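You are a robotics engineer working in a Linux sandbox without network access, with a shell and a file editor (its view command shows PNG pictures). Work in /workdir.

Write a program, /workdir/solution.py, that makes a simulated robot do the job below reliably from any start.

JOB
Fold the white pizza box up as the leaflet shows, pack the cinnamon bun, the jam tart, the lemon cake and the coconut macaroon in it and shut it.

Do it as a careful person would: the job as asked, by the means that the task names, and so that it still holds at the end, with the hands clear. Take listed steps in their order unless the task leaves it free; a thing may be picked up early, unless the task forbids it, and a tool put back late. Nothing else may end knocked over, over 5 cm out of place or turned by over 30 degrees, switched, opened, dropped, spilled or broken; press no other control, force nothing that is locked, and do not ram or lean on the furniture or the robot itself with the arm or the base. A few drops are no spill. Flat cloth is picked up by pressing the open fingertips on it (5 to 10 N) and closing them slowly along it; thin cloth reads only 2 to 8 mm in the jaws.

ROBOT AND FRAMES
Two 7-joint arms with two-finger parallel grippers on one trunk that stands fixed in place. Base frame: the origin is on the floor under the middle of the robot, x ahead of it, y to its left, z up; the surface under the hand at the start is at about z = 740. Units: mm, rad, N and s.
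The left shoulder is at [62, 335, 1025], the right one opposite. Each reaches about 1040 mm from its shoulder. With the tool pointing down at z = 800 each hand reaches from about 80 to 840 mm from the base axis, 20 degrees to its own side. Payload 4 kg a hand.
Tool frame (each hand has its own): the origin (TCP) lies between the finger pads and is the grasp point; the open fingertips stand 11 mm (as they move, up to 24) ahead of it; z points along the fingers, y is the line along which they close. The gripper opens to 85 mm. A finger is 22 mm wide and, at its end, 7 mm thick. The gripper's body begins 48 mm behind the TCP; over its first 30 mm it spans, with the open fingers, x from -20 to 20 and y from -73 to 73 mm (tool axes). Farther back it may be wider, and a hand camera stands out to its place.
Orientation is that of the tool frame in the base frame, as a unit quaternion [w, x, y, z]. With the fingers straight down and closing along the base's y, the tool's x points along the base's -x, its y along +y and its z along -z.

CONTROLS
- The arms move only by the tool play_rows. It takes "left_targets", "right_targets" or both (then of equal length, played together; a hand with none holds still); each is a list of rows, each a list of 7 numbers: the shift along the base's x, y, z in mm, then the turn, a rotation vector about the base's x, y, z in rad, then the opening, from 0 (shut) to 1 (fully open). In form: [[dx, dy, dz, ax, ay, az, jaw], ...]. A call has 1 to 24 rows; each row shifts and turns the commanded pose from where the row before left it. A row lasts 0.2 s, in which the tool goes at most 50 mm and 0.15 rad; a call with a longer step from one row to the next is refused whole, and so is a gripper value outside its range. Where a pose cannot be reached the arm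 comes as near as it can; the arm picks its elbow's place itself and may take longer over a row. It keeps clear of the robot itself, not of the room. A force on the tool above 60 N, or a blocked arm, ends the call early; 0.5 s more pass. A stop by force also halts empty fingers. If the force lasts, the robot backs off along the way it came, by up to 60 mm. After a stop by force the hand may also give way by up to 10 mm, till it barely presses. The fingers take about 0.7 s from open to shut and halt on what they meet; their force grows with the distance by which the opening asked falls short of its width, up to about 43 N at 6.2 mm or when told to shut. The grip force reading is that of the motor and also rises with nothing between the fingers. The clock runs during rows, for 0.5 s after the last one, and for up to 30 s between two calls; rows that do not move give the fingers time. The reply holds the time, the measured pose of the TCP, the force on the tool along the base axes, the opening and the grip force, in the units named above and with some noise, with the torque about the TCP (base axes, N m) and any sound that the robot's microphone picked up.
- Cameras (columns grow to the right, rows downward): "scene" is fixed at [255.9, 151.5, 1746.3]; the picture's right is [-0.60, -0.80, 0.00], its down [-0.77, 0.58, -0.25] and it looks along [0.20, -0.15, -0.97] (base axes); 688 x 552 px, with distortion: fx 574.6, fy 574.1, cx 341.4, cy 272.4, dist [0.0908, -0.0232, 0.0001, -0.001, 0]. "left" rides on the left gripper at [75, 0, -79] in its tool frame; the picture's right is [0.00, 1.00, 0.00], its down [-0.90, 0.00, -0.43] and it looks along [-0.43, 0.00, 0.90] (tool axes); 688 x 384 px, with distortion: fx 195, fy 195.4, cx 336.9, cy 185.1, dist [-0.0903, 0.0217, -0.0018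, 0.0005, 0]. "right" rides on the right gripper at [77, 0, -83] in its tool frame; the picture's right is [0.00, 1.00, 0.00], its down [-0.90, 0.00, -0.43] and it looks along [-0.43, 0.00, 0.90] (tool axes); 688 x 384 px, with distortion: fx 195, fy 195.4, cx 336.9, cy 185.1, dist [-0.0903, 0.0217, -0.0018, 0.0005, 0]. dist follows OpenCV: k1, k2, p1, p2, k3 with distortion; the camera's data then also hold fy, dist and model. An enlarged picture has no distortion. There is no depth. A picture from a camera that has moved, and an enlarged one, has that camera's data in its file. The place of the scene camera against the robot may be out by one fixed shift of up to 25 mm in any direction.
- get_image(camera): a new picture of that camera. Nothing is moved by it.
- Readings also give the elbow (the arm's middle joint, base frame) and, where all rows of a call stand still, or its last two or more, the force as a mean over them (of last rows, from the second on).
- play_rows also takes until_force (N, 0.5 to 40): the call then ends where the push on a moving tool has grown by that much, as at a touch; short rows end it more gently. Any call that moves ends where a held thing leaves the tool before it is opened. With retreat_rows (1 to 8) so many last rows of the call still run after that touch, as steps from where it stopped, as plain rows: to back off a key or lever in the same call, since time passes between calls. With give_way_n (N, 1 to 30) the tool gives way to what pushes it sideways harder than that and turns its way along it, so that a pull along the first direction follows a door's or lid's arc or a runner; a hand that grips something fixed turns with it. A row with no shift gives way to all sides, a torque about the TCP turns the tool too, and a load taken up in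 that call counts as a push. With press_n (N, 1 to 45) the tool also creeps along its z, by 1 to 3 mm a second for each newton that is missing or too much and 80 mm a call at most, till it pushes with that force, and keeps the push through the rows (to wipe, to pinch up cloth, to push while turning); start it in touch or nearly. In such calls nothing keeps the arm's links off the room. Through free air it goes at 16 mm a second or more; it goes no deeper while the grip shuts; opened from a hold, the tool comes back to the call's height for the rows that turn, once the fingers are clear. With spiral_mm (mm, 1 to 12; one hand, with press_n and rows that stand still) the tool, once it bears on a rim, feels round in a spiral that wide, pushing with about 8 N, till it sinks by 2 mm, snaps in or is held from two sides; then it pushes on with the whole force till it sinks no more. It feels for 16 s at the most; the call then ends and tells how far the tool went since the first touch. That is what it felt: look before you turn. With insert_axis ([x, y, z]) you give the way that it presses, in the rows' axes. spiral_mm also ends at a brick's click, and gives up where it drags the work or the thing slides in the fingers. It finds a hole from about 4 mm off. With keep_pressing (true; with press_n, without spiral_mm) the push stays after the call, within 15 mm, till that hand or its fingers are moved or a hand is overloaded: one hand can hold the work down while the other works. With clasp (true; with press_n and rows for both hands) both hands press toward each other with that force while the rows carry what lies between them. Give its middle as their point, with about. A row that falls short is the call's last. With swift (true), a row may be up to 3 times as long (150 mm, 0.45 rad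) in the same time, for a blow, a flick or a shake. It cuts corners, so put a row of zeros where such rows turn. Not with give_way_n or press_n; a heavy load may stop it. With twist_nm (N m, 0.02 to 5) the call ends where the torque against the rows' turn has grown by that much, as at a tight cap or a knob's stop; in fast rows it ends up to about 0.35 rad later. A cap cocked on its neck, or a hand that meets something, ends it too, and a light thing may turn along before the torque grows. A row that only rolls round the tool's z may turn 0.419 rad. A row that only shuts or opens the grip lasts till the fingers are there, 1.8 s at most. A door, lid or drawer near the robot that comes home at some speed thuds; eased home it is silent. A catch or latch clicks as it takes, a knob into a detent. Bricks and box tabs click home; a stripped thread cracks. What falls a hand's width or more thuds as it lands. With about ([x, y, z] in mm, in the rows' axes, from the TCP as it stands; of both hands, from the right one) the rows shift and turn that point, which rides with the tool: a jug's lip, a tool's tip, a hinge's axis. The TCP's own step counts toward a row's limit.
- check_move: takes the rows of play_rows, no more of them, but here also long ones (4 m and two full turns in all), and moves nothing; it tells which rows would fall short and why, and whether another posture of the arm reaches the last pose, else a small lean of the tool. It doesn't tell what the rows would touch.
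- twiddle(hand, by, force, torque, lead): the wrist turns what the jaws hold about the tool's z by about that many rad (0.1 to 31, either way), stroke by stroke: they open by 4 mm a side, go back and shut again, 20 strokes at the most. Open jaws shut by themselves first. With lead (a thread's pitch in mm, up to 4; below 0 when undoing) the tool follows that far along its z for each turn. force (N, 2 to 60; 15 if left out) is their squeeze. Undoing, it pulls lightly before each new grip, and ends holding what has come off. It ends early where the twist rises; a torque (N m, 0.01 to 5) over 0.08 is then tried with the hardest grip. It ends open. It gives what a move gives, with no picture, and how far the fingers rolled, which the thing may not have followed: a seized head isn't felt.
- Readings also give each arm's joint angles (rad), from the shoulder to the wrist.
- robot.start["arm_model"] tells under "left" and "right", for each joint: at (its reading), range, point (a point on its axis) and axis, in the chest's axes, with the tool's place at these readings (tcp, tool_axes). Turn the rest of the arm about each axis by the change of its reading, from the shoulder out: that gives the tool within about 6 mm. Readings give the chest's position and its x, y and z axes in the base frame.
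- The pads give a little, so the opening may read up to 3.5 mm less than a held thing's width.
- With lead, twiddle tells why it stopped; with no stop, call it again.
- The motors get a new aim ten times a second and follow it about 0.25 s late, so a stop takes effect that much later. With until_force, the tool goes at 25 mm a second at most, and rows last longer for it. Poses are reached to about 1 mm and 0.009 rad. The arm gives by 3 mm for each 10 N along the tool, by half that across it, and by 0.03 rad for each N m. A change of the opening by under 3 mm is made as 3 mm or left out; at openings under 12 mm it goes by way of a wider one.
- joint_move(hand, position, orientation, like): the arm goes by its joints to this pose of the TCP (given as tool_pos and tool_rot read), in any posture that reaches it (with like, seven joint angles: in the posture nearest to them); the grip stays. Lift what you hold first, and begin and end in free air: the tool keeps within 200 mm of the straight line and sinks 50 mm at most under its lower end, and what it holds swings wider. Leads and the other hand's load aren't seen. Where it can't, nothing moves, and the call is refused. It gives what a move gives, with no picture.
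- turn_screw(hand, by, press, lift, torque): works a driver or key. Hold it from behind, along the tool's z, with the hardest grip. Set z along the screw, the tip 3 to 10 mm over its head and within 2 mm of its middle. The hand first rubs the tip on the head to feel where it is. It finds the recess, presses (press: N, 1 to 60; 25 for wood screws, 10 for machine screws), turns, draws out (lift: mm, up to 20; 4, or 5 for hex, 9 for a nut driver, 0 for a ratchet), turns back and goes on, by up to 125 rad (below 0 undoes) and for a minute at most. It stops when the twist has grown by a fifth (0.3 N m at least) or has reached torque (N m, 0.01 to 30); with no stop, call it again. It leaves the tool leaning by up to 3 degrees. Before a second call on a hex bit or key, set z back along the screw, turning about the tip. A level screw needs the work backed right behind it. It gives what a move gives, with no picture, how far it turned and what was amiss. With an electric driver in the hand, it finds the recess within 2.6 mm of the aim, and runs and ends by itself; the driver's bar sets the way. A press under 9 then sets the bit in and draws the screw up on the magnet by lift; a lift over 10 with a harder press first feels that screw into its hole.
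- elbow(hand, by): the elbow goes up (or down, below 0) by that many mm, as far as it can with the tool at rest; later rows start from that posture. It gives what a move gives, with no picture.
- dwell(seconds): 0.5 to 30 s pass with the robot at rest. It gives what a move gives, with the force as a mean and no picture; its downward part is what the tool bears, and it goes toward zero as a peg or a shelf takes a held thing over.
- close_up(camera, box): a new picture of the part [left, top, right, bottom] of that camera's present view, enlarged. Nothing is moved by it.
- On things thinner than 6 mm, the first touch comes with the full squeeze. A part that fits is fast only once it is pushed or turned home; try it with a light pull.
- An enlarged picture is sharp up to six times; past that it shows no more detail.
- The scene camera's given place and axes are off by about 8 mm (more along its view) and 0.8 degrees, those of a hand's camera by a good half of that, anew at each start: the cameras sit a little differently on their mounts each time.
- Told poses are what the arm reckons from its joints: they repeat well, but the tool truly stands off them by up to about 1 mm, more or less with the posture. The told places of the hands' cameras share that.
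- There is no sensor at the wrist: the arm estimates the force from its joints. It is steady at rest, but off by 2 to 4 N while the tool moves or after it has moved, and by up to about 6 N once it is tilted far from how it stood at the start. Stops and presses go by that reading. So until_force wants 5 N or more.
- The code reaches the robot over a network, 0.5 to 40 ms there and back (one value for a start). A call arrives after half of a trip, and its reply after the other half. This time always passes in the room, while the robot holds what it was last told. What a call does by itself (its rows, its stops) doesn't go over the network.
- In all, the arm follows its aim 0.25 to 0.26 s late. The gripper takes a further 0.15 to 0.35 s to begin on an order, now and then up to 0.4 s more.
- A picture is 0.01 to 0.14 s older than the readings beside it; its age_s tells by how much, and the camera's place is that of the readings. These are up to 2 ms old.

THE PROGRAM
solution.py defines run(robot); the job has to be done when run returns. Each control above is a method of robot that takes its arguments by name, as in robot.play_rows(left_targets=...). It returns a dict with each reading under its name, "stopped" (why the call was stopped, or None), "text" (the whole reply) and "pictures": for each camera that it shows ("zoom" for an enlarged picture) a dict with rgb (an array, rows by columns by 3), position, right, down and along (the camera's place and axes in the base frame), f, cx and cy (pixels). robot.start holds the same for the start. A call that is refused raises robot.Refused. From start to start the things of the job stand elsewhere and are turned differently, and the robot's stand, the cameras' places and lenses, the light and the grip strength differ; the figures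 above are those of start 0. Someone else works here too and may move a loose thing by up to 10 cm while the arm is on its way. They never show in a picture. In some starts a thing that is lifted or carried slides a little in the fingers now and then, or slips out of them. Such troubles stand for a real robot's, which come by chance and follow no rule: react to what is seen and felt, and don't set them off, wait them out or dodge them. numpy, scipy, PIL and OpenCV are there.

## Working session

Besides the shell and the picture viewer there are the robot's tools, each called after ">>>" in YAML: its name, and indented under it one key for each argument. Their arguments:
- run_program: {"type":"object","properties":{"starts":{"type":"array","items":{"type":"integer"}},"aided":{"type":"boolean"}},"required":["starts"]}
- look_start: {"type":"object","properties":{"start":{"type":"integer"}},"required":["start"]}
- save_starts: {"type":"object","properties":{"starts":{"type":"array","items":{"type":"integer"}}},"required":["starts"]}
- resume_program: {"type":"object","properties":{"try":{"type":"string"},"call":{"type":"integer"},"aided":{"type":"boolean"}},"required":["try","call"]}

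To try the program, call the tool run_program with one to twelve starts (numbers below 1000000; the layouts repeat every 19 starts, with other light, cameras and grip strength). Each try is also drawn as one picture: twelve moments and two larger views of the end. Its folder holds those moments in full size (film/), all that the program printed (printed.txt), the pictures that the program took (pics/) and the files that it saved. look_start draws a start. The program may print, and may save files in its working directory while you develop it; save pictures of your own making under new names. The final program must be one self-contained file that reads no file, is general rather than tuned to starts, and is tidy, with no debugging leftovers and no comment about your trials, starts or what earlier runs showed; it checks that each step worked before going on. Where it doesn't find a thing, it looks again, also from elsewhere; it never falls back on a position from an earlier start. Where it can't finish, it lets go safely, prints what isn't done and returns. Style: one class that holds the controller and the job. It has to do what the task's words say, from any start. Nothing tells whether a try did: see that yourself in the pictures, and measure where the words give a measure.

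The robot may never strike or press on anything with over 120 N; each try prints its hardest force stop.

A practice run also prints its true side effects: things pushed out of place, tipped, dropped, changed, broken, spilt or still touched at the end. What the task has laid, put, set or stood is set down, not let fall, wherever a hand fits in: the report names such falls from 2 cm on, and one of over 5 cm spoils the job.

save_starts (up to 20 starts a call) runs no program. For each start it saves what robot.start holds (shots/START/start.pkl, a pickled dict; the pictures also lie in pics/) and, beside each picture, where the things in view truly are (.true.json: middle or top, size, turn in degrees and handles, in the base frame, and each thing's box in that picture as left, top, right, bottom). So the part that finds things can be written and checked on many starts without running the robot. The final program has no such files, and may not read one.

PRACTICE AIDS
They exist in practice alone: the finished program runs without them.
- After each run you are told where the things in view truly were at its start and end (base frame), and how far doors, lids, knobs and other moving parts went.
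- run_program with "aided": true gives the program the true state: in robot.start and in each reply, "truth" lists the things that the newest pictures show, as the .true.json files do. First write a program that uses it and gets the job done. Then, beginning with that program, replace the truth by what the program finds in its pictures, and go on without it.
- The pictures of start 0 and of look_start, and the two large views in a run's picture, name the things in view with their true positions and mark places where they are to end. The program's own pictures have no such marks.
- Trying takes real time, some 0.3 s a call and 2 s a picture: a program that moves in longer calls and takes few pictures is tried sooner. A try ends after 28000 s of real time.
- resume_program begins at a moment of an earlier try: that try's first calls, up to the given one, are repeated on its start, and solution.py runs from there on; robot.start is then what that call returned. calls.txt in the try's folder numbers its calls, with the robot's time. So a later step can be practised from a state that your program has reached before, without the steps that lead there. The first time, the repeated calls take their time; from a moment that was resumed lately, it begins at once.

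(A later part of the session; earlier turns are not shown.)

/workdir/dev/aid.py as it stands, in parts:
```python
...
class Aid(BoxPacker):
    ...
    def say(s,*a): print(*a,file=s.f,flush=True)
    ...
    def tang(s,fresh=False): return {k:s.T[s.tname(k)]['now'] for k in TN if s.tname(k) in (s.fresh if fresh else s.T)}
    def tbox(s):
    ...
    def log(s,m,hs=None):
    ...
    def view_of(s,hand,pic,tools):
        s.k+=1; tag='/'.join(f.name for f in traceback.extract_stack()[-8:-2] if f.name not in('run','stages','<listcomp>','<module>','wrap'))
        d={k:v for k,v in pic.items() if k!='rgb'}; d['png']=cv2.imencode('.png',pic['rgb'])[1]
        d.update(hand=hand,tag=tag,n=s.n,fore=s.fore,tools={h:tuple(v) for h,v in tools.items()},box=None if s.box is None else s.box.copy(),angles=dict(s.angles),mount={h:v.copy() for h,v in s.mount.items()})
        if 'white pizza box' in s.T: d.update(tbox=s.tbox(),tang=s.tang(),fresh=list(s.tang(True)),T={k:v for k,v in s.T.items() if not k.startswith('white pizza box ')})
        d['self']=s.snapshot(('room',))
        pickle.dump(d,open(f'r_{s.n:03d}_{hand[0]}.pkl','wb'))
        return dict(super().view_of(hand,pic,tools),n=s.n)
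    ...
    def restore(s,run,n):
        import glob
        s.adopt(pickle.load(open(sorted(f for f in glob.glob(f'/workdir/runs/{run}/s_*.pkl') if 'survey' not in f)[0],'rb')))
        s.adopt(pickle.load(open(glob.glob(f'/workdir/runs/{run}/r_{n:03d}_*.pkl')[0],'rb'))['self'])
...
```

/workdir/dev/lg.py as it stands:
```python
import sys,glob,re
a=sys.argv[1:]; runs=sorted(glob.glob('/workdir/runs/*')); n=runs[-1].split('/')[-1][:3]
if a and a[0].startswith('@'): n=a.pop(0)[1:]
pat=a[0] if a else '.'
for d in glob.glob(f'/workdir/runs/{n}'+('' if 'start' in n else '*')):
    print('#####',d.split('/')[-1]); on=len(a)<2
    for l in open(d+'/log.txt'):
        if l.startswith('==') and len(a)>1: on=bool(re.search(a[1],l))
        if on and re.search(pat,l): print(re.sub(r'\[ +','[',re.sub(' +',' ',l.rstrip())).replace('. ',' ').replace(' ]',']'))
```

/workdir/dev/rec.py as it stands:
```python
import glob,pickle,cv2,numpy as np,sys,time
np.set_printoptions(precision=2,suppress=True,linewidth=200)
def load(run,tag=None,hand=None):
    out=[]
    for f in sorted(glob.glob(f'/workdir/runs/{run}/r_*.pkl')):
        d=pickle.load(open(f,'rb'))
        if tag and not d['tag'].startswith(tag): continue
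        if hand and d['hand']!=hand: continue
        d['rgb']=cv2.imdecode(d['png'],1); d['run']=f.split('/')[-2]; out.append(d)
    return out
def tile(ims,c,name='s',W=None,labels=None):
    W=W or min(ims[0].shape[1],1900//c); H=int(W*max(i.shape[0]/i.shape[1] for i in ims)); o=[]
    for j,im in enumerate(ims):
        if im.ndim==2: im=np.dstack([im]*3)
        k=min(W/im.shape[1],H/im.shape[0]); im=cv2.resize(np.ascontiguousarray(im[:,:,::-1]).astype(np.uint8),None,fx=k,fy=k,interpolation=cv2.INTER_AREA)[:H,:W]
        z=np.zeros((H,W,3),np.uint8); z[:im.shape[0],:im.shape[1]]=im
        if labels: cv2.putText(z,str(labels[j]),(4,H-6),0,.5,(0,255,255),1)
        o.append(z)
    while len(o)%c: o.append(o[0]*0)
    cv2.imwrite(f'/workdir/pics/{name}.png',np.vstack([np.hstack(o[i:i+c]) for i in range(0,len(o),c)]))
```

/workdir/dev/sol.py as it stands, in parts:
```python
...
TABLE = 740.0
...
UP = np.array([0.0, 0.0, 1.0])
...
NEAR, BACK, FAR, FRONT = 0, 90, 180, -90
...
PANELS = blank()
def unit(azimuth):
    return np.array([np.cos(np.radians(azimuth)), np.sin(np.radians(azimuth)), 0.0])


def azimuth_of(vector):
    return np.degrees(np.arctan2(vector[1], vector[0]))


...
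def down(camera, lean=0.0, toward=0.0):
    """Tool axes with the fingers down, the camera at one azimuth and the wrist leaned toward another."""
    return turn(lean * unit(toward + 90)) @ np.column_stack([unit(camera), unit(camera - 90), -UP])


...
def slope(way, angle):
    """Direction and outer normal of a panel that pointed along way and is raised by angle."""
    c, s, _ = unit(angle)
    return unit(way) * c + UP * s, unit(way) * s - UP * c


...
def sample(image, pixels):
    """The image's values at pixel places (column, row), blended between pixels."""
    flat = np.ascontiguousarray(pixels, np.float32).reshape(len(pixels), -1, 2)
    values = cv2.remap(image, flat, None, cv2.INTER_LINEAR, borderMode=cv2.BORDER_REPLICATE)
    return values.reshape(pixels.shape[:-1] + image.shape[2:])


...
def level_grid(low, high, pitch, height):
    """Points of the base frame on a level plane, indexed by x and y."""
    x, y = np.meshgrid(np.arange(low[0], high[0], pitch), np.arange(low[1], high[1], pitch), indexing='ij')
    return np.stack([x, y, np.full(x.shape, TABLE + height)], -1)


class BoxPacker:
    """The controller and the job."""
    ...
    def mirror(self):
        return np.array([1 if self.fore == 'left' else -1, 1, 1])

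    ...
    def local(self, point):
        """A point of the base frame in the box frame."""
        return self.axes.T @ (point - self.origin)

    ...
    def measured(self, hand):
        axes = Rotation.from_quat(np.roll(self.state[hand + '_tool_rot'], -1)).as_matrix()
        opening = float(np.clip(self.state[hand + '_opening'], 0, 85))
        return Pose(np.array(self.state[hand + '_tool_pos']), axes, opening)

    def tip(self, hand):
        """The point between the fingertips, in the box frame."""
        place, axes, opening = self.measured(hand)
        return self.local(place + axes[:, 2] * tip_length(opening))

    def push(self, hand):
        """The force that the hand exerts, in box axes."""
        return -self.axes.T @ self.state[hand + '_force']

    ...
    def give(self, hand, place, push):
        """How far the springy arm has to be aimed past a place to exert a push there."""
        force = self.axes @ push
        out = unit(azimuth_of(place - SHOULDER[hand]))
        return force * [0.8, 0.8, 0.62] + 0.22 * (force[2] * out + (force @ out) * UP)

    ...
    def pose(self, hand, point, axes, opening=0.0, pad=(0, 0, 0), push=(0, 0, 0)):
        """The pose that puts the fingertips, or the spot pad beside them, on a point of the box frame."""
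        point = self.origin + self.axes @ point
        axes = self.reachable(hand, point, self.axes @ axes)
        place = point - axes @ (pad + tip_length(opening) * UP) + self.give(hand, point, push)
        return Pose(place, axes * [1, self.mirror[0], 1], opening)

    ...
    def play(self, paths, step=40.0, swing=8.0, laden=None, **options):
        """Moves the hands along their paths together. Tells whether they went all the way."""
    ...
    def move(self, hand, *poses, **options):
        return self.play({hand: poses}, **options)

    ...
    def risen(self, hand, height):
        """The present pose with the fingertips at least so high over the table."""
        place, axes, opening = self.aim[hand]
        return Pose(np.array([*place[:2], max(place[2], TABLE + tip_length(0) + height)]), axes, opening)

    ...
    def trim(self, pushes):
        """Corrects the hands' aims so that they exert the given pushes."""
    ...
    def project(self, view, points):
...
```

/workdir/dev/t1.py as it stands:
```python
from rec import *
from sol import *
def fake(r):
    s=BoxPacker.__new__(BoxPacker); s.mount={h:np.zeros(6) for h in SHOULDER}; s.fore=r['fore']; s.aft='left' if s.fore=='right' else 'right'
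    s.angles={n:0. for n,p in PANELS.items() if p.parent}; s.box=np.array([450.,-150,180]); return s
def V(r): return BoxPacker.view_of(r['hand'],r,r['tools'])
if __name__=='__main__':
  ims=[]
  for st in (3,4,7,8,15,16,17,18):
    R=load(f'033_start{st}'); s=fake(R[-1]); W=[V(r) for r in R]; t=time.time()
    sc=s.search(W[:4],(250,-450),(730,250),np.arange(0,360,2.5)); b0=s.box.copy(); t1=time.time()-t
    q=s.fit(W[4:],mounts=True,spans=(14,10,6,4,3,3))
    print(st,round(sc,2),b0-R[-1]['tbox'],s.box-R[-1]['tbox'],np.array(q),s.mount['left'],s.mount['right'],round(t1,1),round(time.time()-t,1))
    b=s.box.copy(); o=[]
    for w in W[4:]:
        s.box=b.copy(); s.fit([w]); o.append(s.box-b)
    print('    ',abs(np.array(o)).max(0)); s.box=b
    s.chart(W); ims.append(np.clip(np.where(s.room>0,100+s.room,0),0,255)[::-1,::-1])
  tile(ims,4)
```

```bash
cd /workdir && cat > dev/e1.py <<'E'
class Ex(Truth):
    def lift(self, hand, name, y, top, force, lean0, st):
        panel = PANELS[name]
        out = unit(panel.way)
        sideways = panel.way in (NEAR, FAR)
        hinge = np.array([panel.hinge[0], y if sideways else panel.hinge[1], 0])
        axes = down(BACK, lean0, panel.way)
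        pad = np.array([0, 42.5 * np.sign(axes[:, 1] @ out), 0])
        def at(radius, height, push=(0, 0, 0)):
            return self.pose(hand, hinge + radius * out + height * UP, axes, 85, pad=pad, push=push)
        self.say('--',force,lean0,st, self.axes.T@at(50,0).axes[:,2]*57)
        self.move(hand, self.risen(hand, 40), at(panel.length + 7, 40),at(panel.length + 7, 40), at(panel.length + 7, 8))
        self.move(hand, at(panel.length + 7, 0, -4 * UP), at(panel.length, 0, -4 * UP),
                  at(panel.length, 0, -4 * UP - 0.6 * force * out), step=4)
        for _ in range(2):
            self.trim({hand: -force * out - 3 * UP, self.holder: force / 4 * out - 31 * UP})
        self.log('push')
        reached, trace = 0.0, ''; last=0
        for _ in range(30):
            real=self.axes.T@self.measured(hand).axes*[1,self.mirror[0],1]
            contact = self.tip(hand) + real @ pad - hinge
            angle = azimuth_of((contact @ out, contact[2]))
            along, under = slope(panel.way, angle)
            pressure = -self.push(hand) @ along
            trace += f' |{angle:.1f}/{self.tang()[name]:.1f} r{contact @ along:.1f} N{pressure:.0f} T{-self.push(hand) @ under:.0f} l{-real[:,2]@out*57.3:.1f}'
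            if contact@along<panel.length-5: break
            if angle > top: break
            step = self.give(hand, self.aim[hand].place, 0.7 * (pressure - force) * along)
            step -= self.axes @ under * (st if angle<16 else 7)
            self.move(hand, self.aim[hand]._replace(place=self.aim[hand].place + step), step=4.1)
        self.say(trace)
        self.play({hand: [at(contact @ out, contact[2]), at(panel.length + 14, contact[2])]}, step=15)
        self.log('rel',[])
        self.box=self.tbox()
def run(robot):
    s=Ex(robot); s.restore('040_start8',38)
    n=('side',1)
    try:
        for N,l,st,top in((10,4.5,4,9),(7,4.5,4,9),(4,4.5,4,9),(7,8,4,9),(10,12,4,9),(9,4.5,4,60)):
            s.lift('right',n,5,top,N,l,st)
    except Exception: s.say(traceback.format_exc())
E
cat dev/sol.py dev/aid.py dev/e1.py > solution.py
```

```text
(no output)
```

>>> resume_program:
  try: "040_start8"
  call: 38
  aided: true

```text
start 8: the program ran to its end; ended at 122 s after 48 calls; force stops 0; side effects: cake box is still touched; picture: runs/041_start8/film.png
truly, at the start (base frame, mm): white pizza box middle [619.0, -272.0, 741.0], turned 158.0 degrees; cinnamon bun middle [530.0, 26.0, 759.0], turned 48.0 degrees; white pizza box inside top [619.0, -274.0, 743.0], turned 158.0 degrees; jam tart middle [587.0, 88.0, 759.0], turned 128.0 degrees; lemon cake middle [468.0, 82.0, 760.0], turned -152.0 degrees; coconut macaroon middle [524.0, 144.0, 761.0], turned -72.0 degrees; white pizza box right back ear middle [487.0, -333.0, 741.0], turned to 0.0 degrees (shut 90.0, open 0.0); white pizza box back wall middle [580.0, -371.0, 741.0], turned to -0.0 degrees (shut 90.0, open 0.0); white pizza box right lid wing middle [457.0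, -434.0, 741.0], turned to 0.0 degrees (shut 90.0, open 0.0); white pizza box lid middle [543.0, -465.0, 741.0], turned to 0.0 degrees (shut 90.0, open 0.0); white pizza box right side middle [525.0, -235.0, 741.0], turned to -0.0 degrees (shut 90.0, open 0.0); white pizza box left back ear middle [674.0, -408.0, 741.0], turned to 0.0 degrees (shut 90.0, open 0.0); white pizza box left lid wing middle [626.0, -501.0, 741.0], turned to 0.0 degrees (shut 90.0, open 0.0); white pizza box lid flap middle [508.0, -554.0, 741.0], turned to 0.0 degrees (shut 90.0, open 0.0); small cake board middle [527.0, 85.0, 744.0], turned -132.0 degrees; white pizza box left side middle [714.0, -309.0, 741.0], turned to -0.0 degrees (shut 90.0, open 0.0)
truly, at the end (base frame, mm): white pizza box middle [620.0, -272.0, 741.0], turned 159.0 degrees; cinnamon bun middle [530.0, 26.0, 759.0], turned 48.0 degrees; white pizza box inside top [619.0, -274.0, 743.0], turned 159.0 degrees; jam tart middle [587.0, 88.0, 759.0], turned 128.0 degrees; lemon cake middle [468.0, 82.0, 760.0], turned -152.0 degrees; coconut macaroon middle [524.0, 144.0, 761.0], turned -72.0 degrees; white pizza box right side middle [526.0, -235.0, 742.0], turned to 0.3 degrees (shut 90.0, open 0.0); white pizza box front wall middle [659.0, -173.0, 741.0], turned to 0.0 degrees (shut 90.0, open 0.0); white pizza box wall top middle [669.0, -147.0, 742.0], turned to -0.0 degrees (shut 90.0, open 0.0); white pizza box right back ear middle [488.0, -334.0, 742.0], turned to 0.0 degrees (shut 90.0, open 0.0); white pizza box right front ear middle [565.0, -135.0, 742.0], turned to 0.0 degrees (shut 90.0, open 0.0); white pizza box left side middle [714.0, -309.0, 741.0], turned to 0.0 degrees (shut 90.0, open 0.0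); white pizza box inner wall middle [679.0, -122.0, 742.0], turned to -0.0 degrees (shut 90.0, open 0.0); white pizza box left front ear middle [753.0, -209.0, 742.0], turned to 0.0 degrees (shut 90.0, open 0.0); white pizza box back wall middle [581.0, -371.0, 741.0], turned to 0.0 degrees (shut 90.0, open 0.0); white pizza box left back ear middle [676.0, -407.0, 741.0], turned to 0.0 degrees (shut 90.0, open 0.0)
truly, parts that move: white pizza box right back ear turns from 90 (shut) to 0 (open) degrees: 0 at the start, 0 to 0 on the way, 0 at the end; white pizza box back wall turns from 90 (shut) to 0 (open) degrees: -0 at the start, -0 to -0 on the way, 0 at the end; white pizza box right lid wing turns from 90 (shut) to 0 (open) degrees: 0 at the start, 0 to 0 on the way, 0 at the end; white pizza box lid turns from 90 (shut) to 0 (open) degrees: 0 at the start, 0 to 0 on the way, 0 at the end; white pizza box right side turns from 90 (shut) to 0 (open) degrees: -0 at the start, -0 to 16.3 on the way, 0.3 at the end; white pizza box left back ear turns from 90 (shut) to 0 (open) degrees: 0 at the start, 0 to 0 on the way, 0 at the end; white pizza box left lid wing turns from 90 (shut) to 0 (open) degrees: 0 at the start, 0 to 0 on the way, 0 at the end; white pizza box lid flap turns from 90 (shut) to 0 (open) degrees: 0 at the start, 0 to 0 on the way, 0 at the end
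```

```bash
cd /workdir && python3 dev/lg.py
```

```text
##### 041_start8
-- 10 4.5 4 [-4.5 0 -56.8]
42 push l[1.6 -31.7 7.7] P[2 0 -27] r[81.6 6.2 2.3] P[-10 -1 -3] w85.7/0.3 box(-0.4,-1.4,0.0)
 |-0.4/-0.0 r47.5 N10 T-3 l3.7 |2.6/3.3 r47.5 N10 T0 l3.7 |7.3/7.7 r47.5 N8 T0 l3.7 |11.6/12.0 r47.4 N8 T3 l3.7
46 rel box(-0.4,-1.4,0.0)
-- 7 4.5 4 [-4.5 0 -56.8]
50 push l[1.9 -30.3 7.6] P[2 0 -27] r[82.2 6.7 2.5] P[-7 1 -2] w85.3/0.6 box(0.0,0.0,0.0)
 |-0.6/0.1 r48.1 N7 T-2 l4.1 |3.6/4.4 r47.8 N6 T1 l4.2 |11.7/0.4 r44.6 N0 T-1 l4.4
53 rel box(0.0,0.0,0.0)
-- 4 4.5 4 [-4.5 0 -56.8]
57 push l[1.9 -30.3 7.6] P[1 0 -27] r[82.3 7 3] P[-4 2 -2] w85.3/0.3 box(0.0,0.0,0.0)
 |-0.1/0.7 r48.2 N4 T-2 l4.3 |3.4/3.6 r48.2 N4 T1 l4.4 |10.7/0.8 r46.9 N-1 T-0 l4.5
60 rel box(0.0,0.0,0.0)
-- 7 8 4 [-7.9 0 -56.4]
64 push l[1.9 -30.3 7.6] P[2 0 -27] r[82.1 6.5 5.1] P[-7 0 -3] w85.7/0.0 box(0.0,0.0,0.0)
 |-0.3/0.7 r47.8 N7 T-4 l7.3 |2.0/3.0 r47.6 N6 T0 l7.4 |6.7/7.3 r47.7 N6 T2 l7.4 |11.5/12.2 r47.4 N8 T2 l7.4
68 rel box(-0.2,-0.1,0.1)
-- 10 12 4 [-11.9 -0 -55.8]
72 push l[2 -30.2 7.7] P[4 -2 -25] r[82.4 6.9 8.5] P[-9 0 -3] w85.7/0.6 box(0.0,0.0,0.0)
 |0.4/-0.0 r47.6 N9 T-3 l11.0 |3.1/2.7 r47.5 N7 T1 l11.2 |6.7/6.2 r47.3 N12 T1 l10.9 |10.7/10.2 r47.2 N9 T0 l11.0
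76 rel box(0.1,0.1,0.1)
-- 9 4.5 4 [-4.5 0 -56.8]
80 push l[1.8 -30.4 7.6] P[2 0 -27] r[81.7 6.9 2.4] P[-9 -1 -4] w85.7/0.9 box(0.0,-0.1,0.0)
 |-0.4/-0.0 r47.6 N9 T-4 l3.8 |2.9/3.4 r47.7 N7 T-2 l3.9 |7.7/8.1 r47.7 N8 T1 l3.9 |12.5/12.5 r47.6 N8 T3 l3.9 |16.3/16.3 r47.5 N8 T3 l3.8 |32.7/0.3 r42.9 N1 T-1 l4.4
86 rel box(0.0,-0.1,0.0)
```

```bash
cd /workdir && python3 dev/lg.py @040_start15 . fold_front | cut -c1-200; python3 dev/lg.py @035_start3 'scoop|hoist|over|down|hook|roll|press|look' fold_front | cut -c1-200; cd dev; python3 -c "
from rec import *
R=load('040_start15'); L=[r for r in R if r['hand']=='right']
print([(r['n'],r['tag'][-20:]) for r in L][:12])
S=[L[i] for i in (0,1,3,4)]+[r for r in L if r['n'] in (111,293,294)]
tile([r['rgb'] for r in S],2,labels=[r['n'] for r in S])
for r in R:
    for k,v in r['T'].items():
        if 'shirt' in k and r['n'] in (6,9,111,161,293,294,R[-1]['n']): print(r['n'],v)
"
```

```text
##### 040_start15
== fold_front call 205 t 340.9
208 see take_end 0.82 mv1 err(-0.2,1.4,-0.3)
212 push l[-4.1 -195.4 0.4] P[1 12 -3] r[3.7 31.7 6.2] P[-1 -7 -30] box(0.2,-1.4,0.3) fS84 fFE87
 |0 r47 N12 T-2 |3 r47 N11 T-0 |7 r47 N14 T1 |12 r47 N14 T2 |17 r48 N14 T2 |27 r48 N14 T4 |37 r49 N13 T4 |49 r49 N12 T6 |61 r45 N4 T4
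223 see lift_edge 0.76 mv1 err(1.1,0.7,0.1) WT-6
226 see take_end 0.83 mv1 IW=24 err(-0.0,0.9,-0.3) WT-6 IW+7 BAD
230 push l[-4.2 -190.9 0.7] P[0 13 -4] r[3.9 32.5 6.5] P[-1 -6 -30] box(0.2,0.1,-0.2) WT6 IW18
 |19 r41 N13 T1 |28 r38 N12 T2 |40 r33 N7 T2 |52 r28 N5 T3 |64 r25 N4 T3
237 see lift_edge 0.86 mv1 err(0.9,0.5,0.1)
239 scoop l[-1.9 -139.8 15.3] P[-1 -5 -2] w2.8/35.9 box(-0.6,-0.5,-0.1) FW6 WT15 IW38
240 hoist l[-1.9 -77.4 70] P[-2 8 4] w3.2/35.5 box(-0.6,0.3,-0.6 tilt2) FW91 WT3 IW-5 BW2 nFE102 fFE99
245 see raise_front 0.75 mv2 FW=50 IW=10 err(-0.5,0.5,-0.3) IW+3
247 over l[-2.2 -40.9 57.6] P[-1 2 -5] box(0.5,-0.4,0.3) WT42 IW47 BW0 nS84
248 down l[-2.1 -43.4 39.3] P[2 2 -9] box(0.5,-0.2,0.3) WT44 IW78 nFE94 fFE94
253 see crease_inner 0.81 mv1 FW=52 IW=19 err(0.1,0.4,-0.3) WT+25 IW-28 BAD
256 hook l[-1.9 -69.5 62.2] P[-1 2 -2] w46.4/0.3 box(0.2,0.0,-0.2) FW88 WT22 IW48 nFE89 fFE89
257 roll l[-2.3 -62.4 45.7] P[-1 3 -2] w43.6/1.3 box(0.2,-0.1,-0.3) FW90 WT30 IW63 nFE91
258 roll l[-2.5 -67.5 34.2] P[1 2 -5] w29.2/3.2 box(0.2,0.0,-0.3) WT40 IW93 nFE92 fFE92
259 roll l[-3 -70.8 31.9] P[-1 3 -11] w22.8/7.7 box(0.2,0.0,-0.3) IW106 nS85 fS86
260 deep l[-4.3 -71.1 21.4] P[0 1 -12] w22.0/6.3 box(0.2,0.1,-0.3) WT46 IW111 nFE91 fFE91
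263 squeezed l[-3.2 -77.4 11.1] P[2 -3 -3] w9.2/23.7 box(0.5,0.1,-0.2) WT58 IW121 nS88 fS88
266 cage l[-47 -77.7 10.4] P[-1 -3 0] w9.2/14.2 box(0.6,-0.2,-0.3)
269 press l[-47.5 -78.6 10.6] P[0 1 0] w9.2/14.0 r[48.7 -81.6 57] P[0 -2 -19] box(0.1,-1.1,-0.3) WT60 IW119
270 press l[-47.5 -78.8 10.6] P[1 2 0] w9.2/14.4 r[48.8 -80.2 55.5] P[0 -4 -31] box(0.1,-1.4,-0.4 tilt1)
271 press l[-47.4 -78.8 10.6] P[1 2 0] w9.2/14.7 r[49 -79 53.5] P[2 -4 -35] box(0.4,-1.5,-0.4 tilt1) WT75 IW106 nFE90 fFE90
 ! 272 play_rows ['stages', 'fold_front', 'press_tabs'] ['heard: click, click']
272 press l[-47.3 -78.9 10.6] P[0 3 0] w9.6/14.6 r[49.3 -77.3 51.8] P[2 -5 -42] box(0.5,-1.5,-0.3) WT81 IW100
278 see fold_front 0.85 mv2 FW=81 err(-1.5,1.9,-0.1) FW-9 WT+10 IW-10 BAD
282 slid [481.1 -272.3 184.5] [471.1 -192.3 186] l[3.1 -158.6 18.2] P[0 1 -1] w9.6/27.3 box(3.8,-80.8,1.5) WT83 IW98
285 see slide_box 0.89 mv1 err(-0.9,1.0,-0.2) WT+12 IW-12
##### 035_start3
144 look box(0.1,-0.0,-0.0)
158 look box(-0.1,0.4,0.1) IW18
160 scoop l[1.2 -139.2 14.3] P[2 -4 -1] w2.9/32.7 box(-0.0,0.1,-0.0) FW7 WT10 IW42
161 hoist l[1 -77.8 69.9] P[0 13 7] w2.9/32.4 box(-0.2,1.1,-0.1 tilt2) FW91 WT-0 IW-1 BW2 nFE97 fFE96
165 look box(-0.4,1.5,0.1) FW50 IW11 BW0 nFE88 fFE87
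167 over l[0.4 -41.1 55.8] P[-1 3 -4] box(-0.0,0.0,-0.0) FW90 WT43 IW47 nFE90 fFE90
168 down l[0.5 -44.5 34.1] P[1 1 -3] box(-0.0,0.2,-0.0) WT79
172 look box(-0.0,-0.0,-0.0) FW51 WT47 IW24 nFE88 fFE87
175 hook l[1 -68.1 61.8] P[-1 4 -2] w46.4/0.3 box(-0.0,0.2,-0.0) FW90 fFE90
176 roll l[1.5 -62 45.2] P[-1 5 -3] w44.0/1.9 box(-0.0,0.0,-0.0) WT60 IW28 nFE90
177 roll l[0.9 -67.5 32] P[0 3 -6] w30.4/2.9 box(-0.0,0.0,-0.0) WT89 IW40 fS89
178 roll l[0.6 -71.8 28.6] P[-2 6 -12] w21.6/5.7 box(-0.3,0.0,0.1) WT97 IW52
 ! 188 play_rows ['stages', 'fold_front', 'press_tabs'] ['heard: click, click']
188 press l[-44 -77.1 12.6] P[0 1 -4] w9.6/11.7 r[43.8 -81.8 56.5] P[0 -1 -22] box(-3.8,1.1,-0.3) WT82 IW98
189 press l[-43.9 -77.2 11.3] P[1 -1 -2] w9.6/11.2 r[43.6 -80.4 54] P[1 -2 -32] box(-3.8,1.0,-0.3) WT95 IW86
190 press l[-43.9 -77.2 11.3] P[1 -1 -3] w9.6/11.1 r[43.9 -79.1 53.3] P[2 -4 -40] box(-3.8,0.8,-0.3)
191 press l[-43.9 -77.4 11.3] P[1 0 -2] w9.6/11.6 r[44 -78.5 52.3] P[2 -6 -49] box(-3.8,0.8,-0.3)
199 look box(-4.2,0.5,0.1) WT93
[(5, 'ain/_run_code/survey'), (8, 'ain/_run_code/survey'), (11, 'ode/survey/calibrate'), (13, 'ode/survey/calibrate'), (15, 'ode/survey/calibrate'), (17, 'ode/survey/calibrate'), (19, 'ode/survey/calibrate'), (39, 'tand_up/inspect/look'), (49, 'nd_up/lift_edge/look'), (52, 'tand_up/inspect/look'), (63, 'nd_up/lift_edge/look'), (66, 'tand_up/inspect/look')]
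111 {'name': 'small red t-shirt', 'centre': [823.0, -651.0, 772.0], 'corners': [[723.0, -600.0, 746.0], [870.0, -768.0, 748.0], [922.0, -695.0, 742.0], [752.0, -553.0, 746.0]], 'top_z': 851.0, 'own_corners': [[744.0, -655.0, 741.0], [816.0, -647.0, 741.0], [872.0, -749.0, 741.0], [768.0, -573.0, 741.0]], 'lies_open': 0.2, 'neck': [907.0, -673.0, 745.0]}
161 {'name': 'small red t-shirt', 'centre': [823.0, -651.0, 772.0], 'corners': [[723.0, -600.0, 746.0], [870.0, -768.0, 748.0], [922.0, -695.0, 742.0], [752.0, -553.0, 746.0]], 'top_z': 851.0, 'own_corners': [[744.0, -655.0, 741.0], [816.0, -647.0, 741.0], [872.0, -749.0, 741.0], [768.0, -573.0, 741.0]], 'lies_open': 0.2, 'neck': [907.0, -673.0, 745.0]}
293 {'name': 'small red t-shirt', 'centre': [823.0, -651.0, 772.0], 'corners': [[723.0, -600.0, 746.0], [870.0, -768.0, 748.0], [922.0, -695.0, 742.0], [752.0, -553.0, 746.0]], 'top_z': 851.0, 'own_corners': [[744.0, -655.0, 741.0], [816.0, -647.0, 741.0], [872.0, -749.0, 741.0], [768.0, -573.0, 741.0]], 'lies_open': 0.2, 'neck': [907.0, -673.0, 745.0]}
294 {'name': 'small red t-shirt', 'centre': [823.0, -651.0, 772.0], 'corners': [[723.0, -600.0, 746.0], [870.0, -768.0, 748.0], [922.0, -695.0, 742.0], [752.0, -553.0, 746.0]], 'top_z': 851.0, 'own_corners': [[744.0, -655.0, 741.0], [816.0, -647.0, 741.0], [872.0, -749.0, 741.0], [768.0, -573.0, 741.0]], 'lies_open': 0.2, 'neck': [907.0, -673.0, 745.0]}
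414 {'name': 'small red t-shirt', 'centre': [710.0, -607.0, 764.0], 'corners': [[559.0, -581.0, 747.0], [782.0, -703.0, 747.0], [864.0, -617.0, 750.0], [554.0, -504.0, 751.0]], 'top_z': 824.0, 'own_corners': [[722.0, -698.0, 742.0], [739.0, -631.0, 741.0], [852.0, -623.0, 742.0], [571.0, -518.0, 741.0]], 'lies_open': 0.29, 'neck': [780.0, -554.0, 745.0]}
```

View /workdir/pics/s.png

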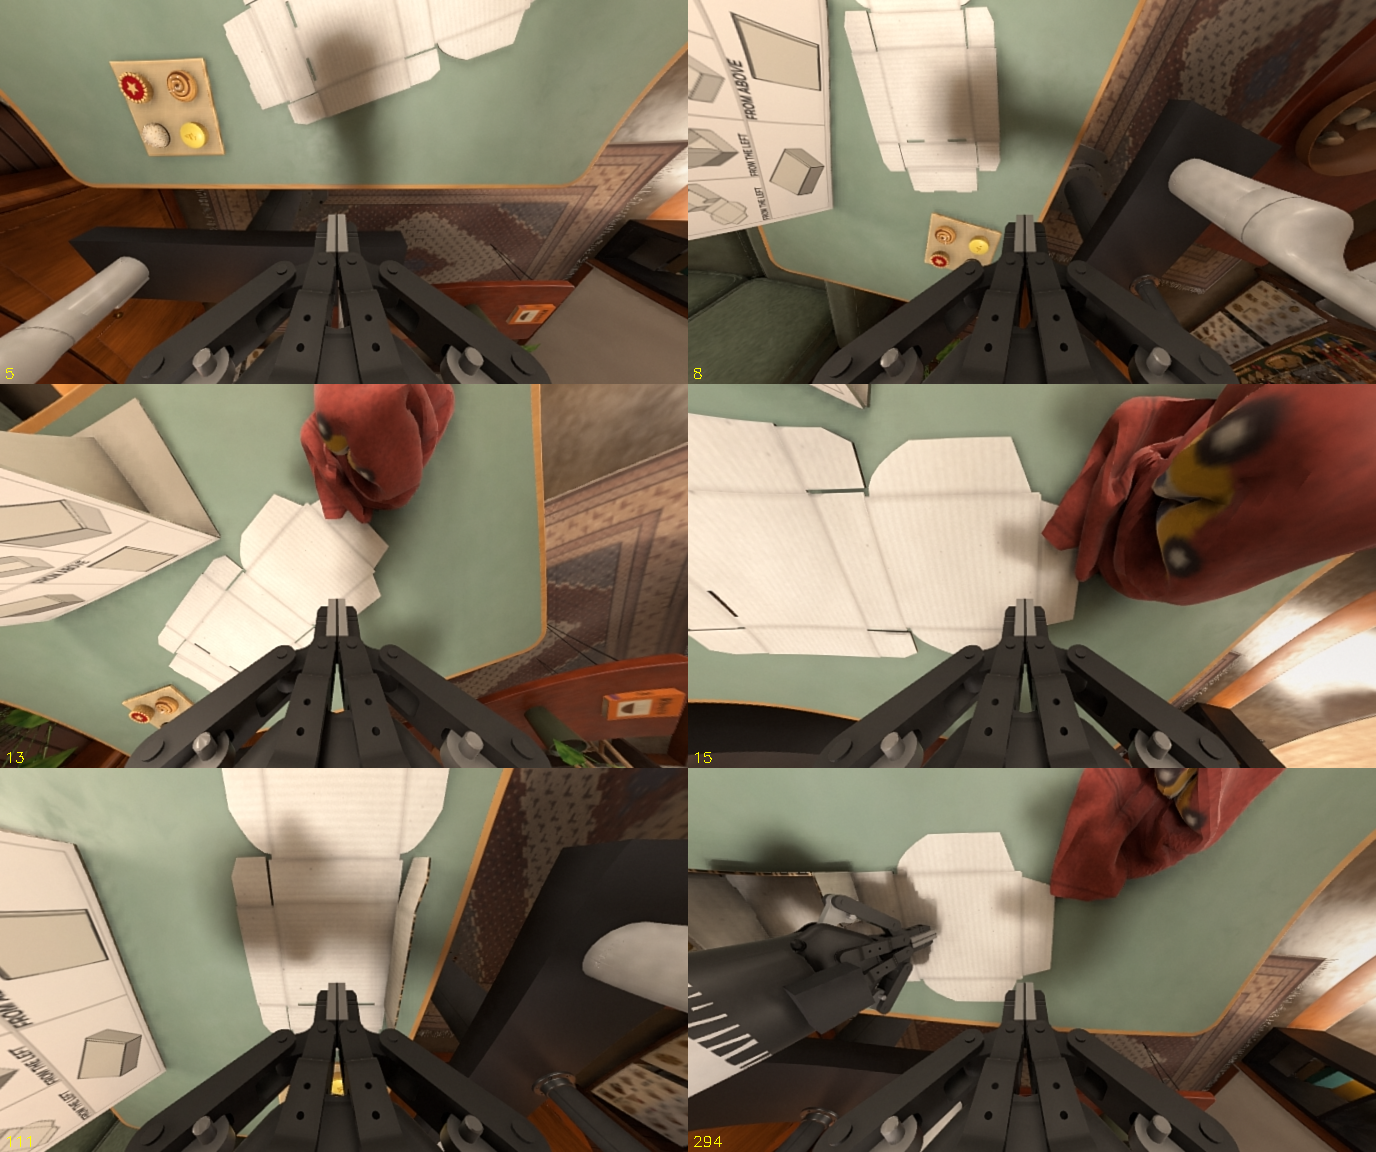

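```bash
cd /workdir/dev && ls ../shots && cat > t10.py <<'E'
from t1 import *
import json
ims=[];lab=[]
for k in range(19):
    S=pickle.load(open(f'/workdir/shots/{k}/start.pkl','rb'))
    T={t['name']:t for c in('scene','left','right') for t in json.load(open(f'/workdir/shots/{k}/pics/000_{c}.true.json'))['things']}
    b=T['white pizza box']; s=fake({'fore':'left'}); s.box=np.array([*b['centre'][:2],b['yaw']])
    lf=T.get('pizza box leaflet'); sh=T.get('small red t-shirt')
    print(k,s.box,lf and lf['centre'][:2],sh and (sh['centre'][:2],s.local(np.array(sh['centre']))[:2].round(),s.local(np.array(sh['own_corners'][3]))[:2].round()))
    p=S['pictures']['scene']; v=BoxPacker.view_of('left',p,{'left':(np.zeros(3),np.eye(3),0)})
    g=level_grid((-250,-250),(250,520),1.6,0); P=s.origin+(g-[0,0,TABLE])@s.axes.T
    ims.append(sample(p['rgb'],s.project(v,P))); lab.append(k)
tile(ims,4,labels=lab)
E
python3 t10.py
```

```text
0
1
10
11
12
13
14
15
16
17
18
2
3
4
5
6
7
8
9
0 [530. -80. 164.] None None
1 [ 404. -196. -173.] None None
2 [ 507. -249. -168.] [779.0, -236.0] None
3 [ 499. -278.  177.] [730.0, -207.0] None
4 [ 498. -174. -167.] None None
5 [417. -92. 160.] None None
6 [588. -57. 166.] None None
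7 [ 369. -206. -146.] [729.0, -183.0] None
8 [ 619. -272.  158.] None None
9 [ 399. -257.  161.] [739.0, -200.0] None
10 [ 452. -223. -167.] [764.0, -247.0] None
11 [ 561. -197. -146.] None None
12 [ 518.   -2. -166.] None None
13 [ 550. -164. -172.] None None
14 [ 611. -271. -155.] None None
15 [ 619. -294. -160.] None None
16 [ 328. -187. -154.] None ([673.0, -551.0], array([-151.,  478.]), array([-135.,  385.]))
17 [426. -72. 155.] None None
18 [ 382. -202.   11.] [757.0, -156.0] None
```

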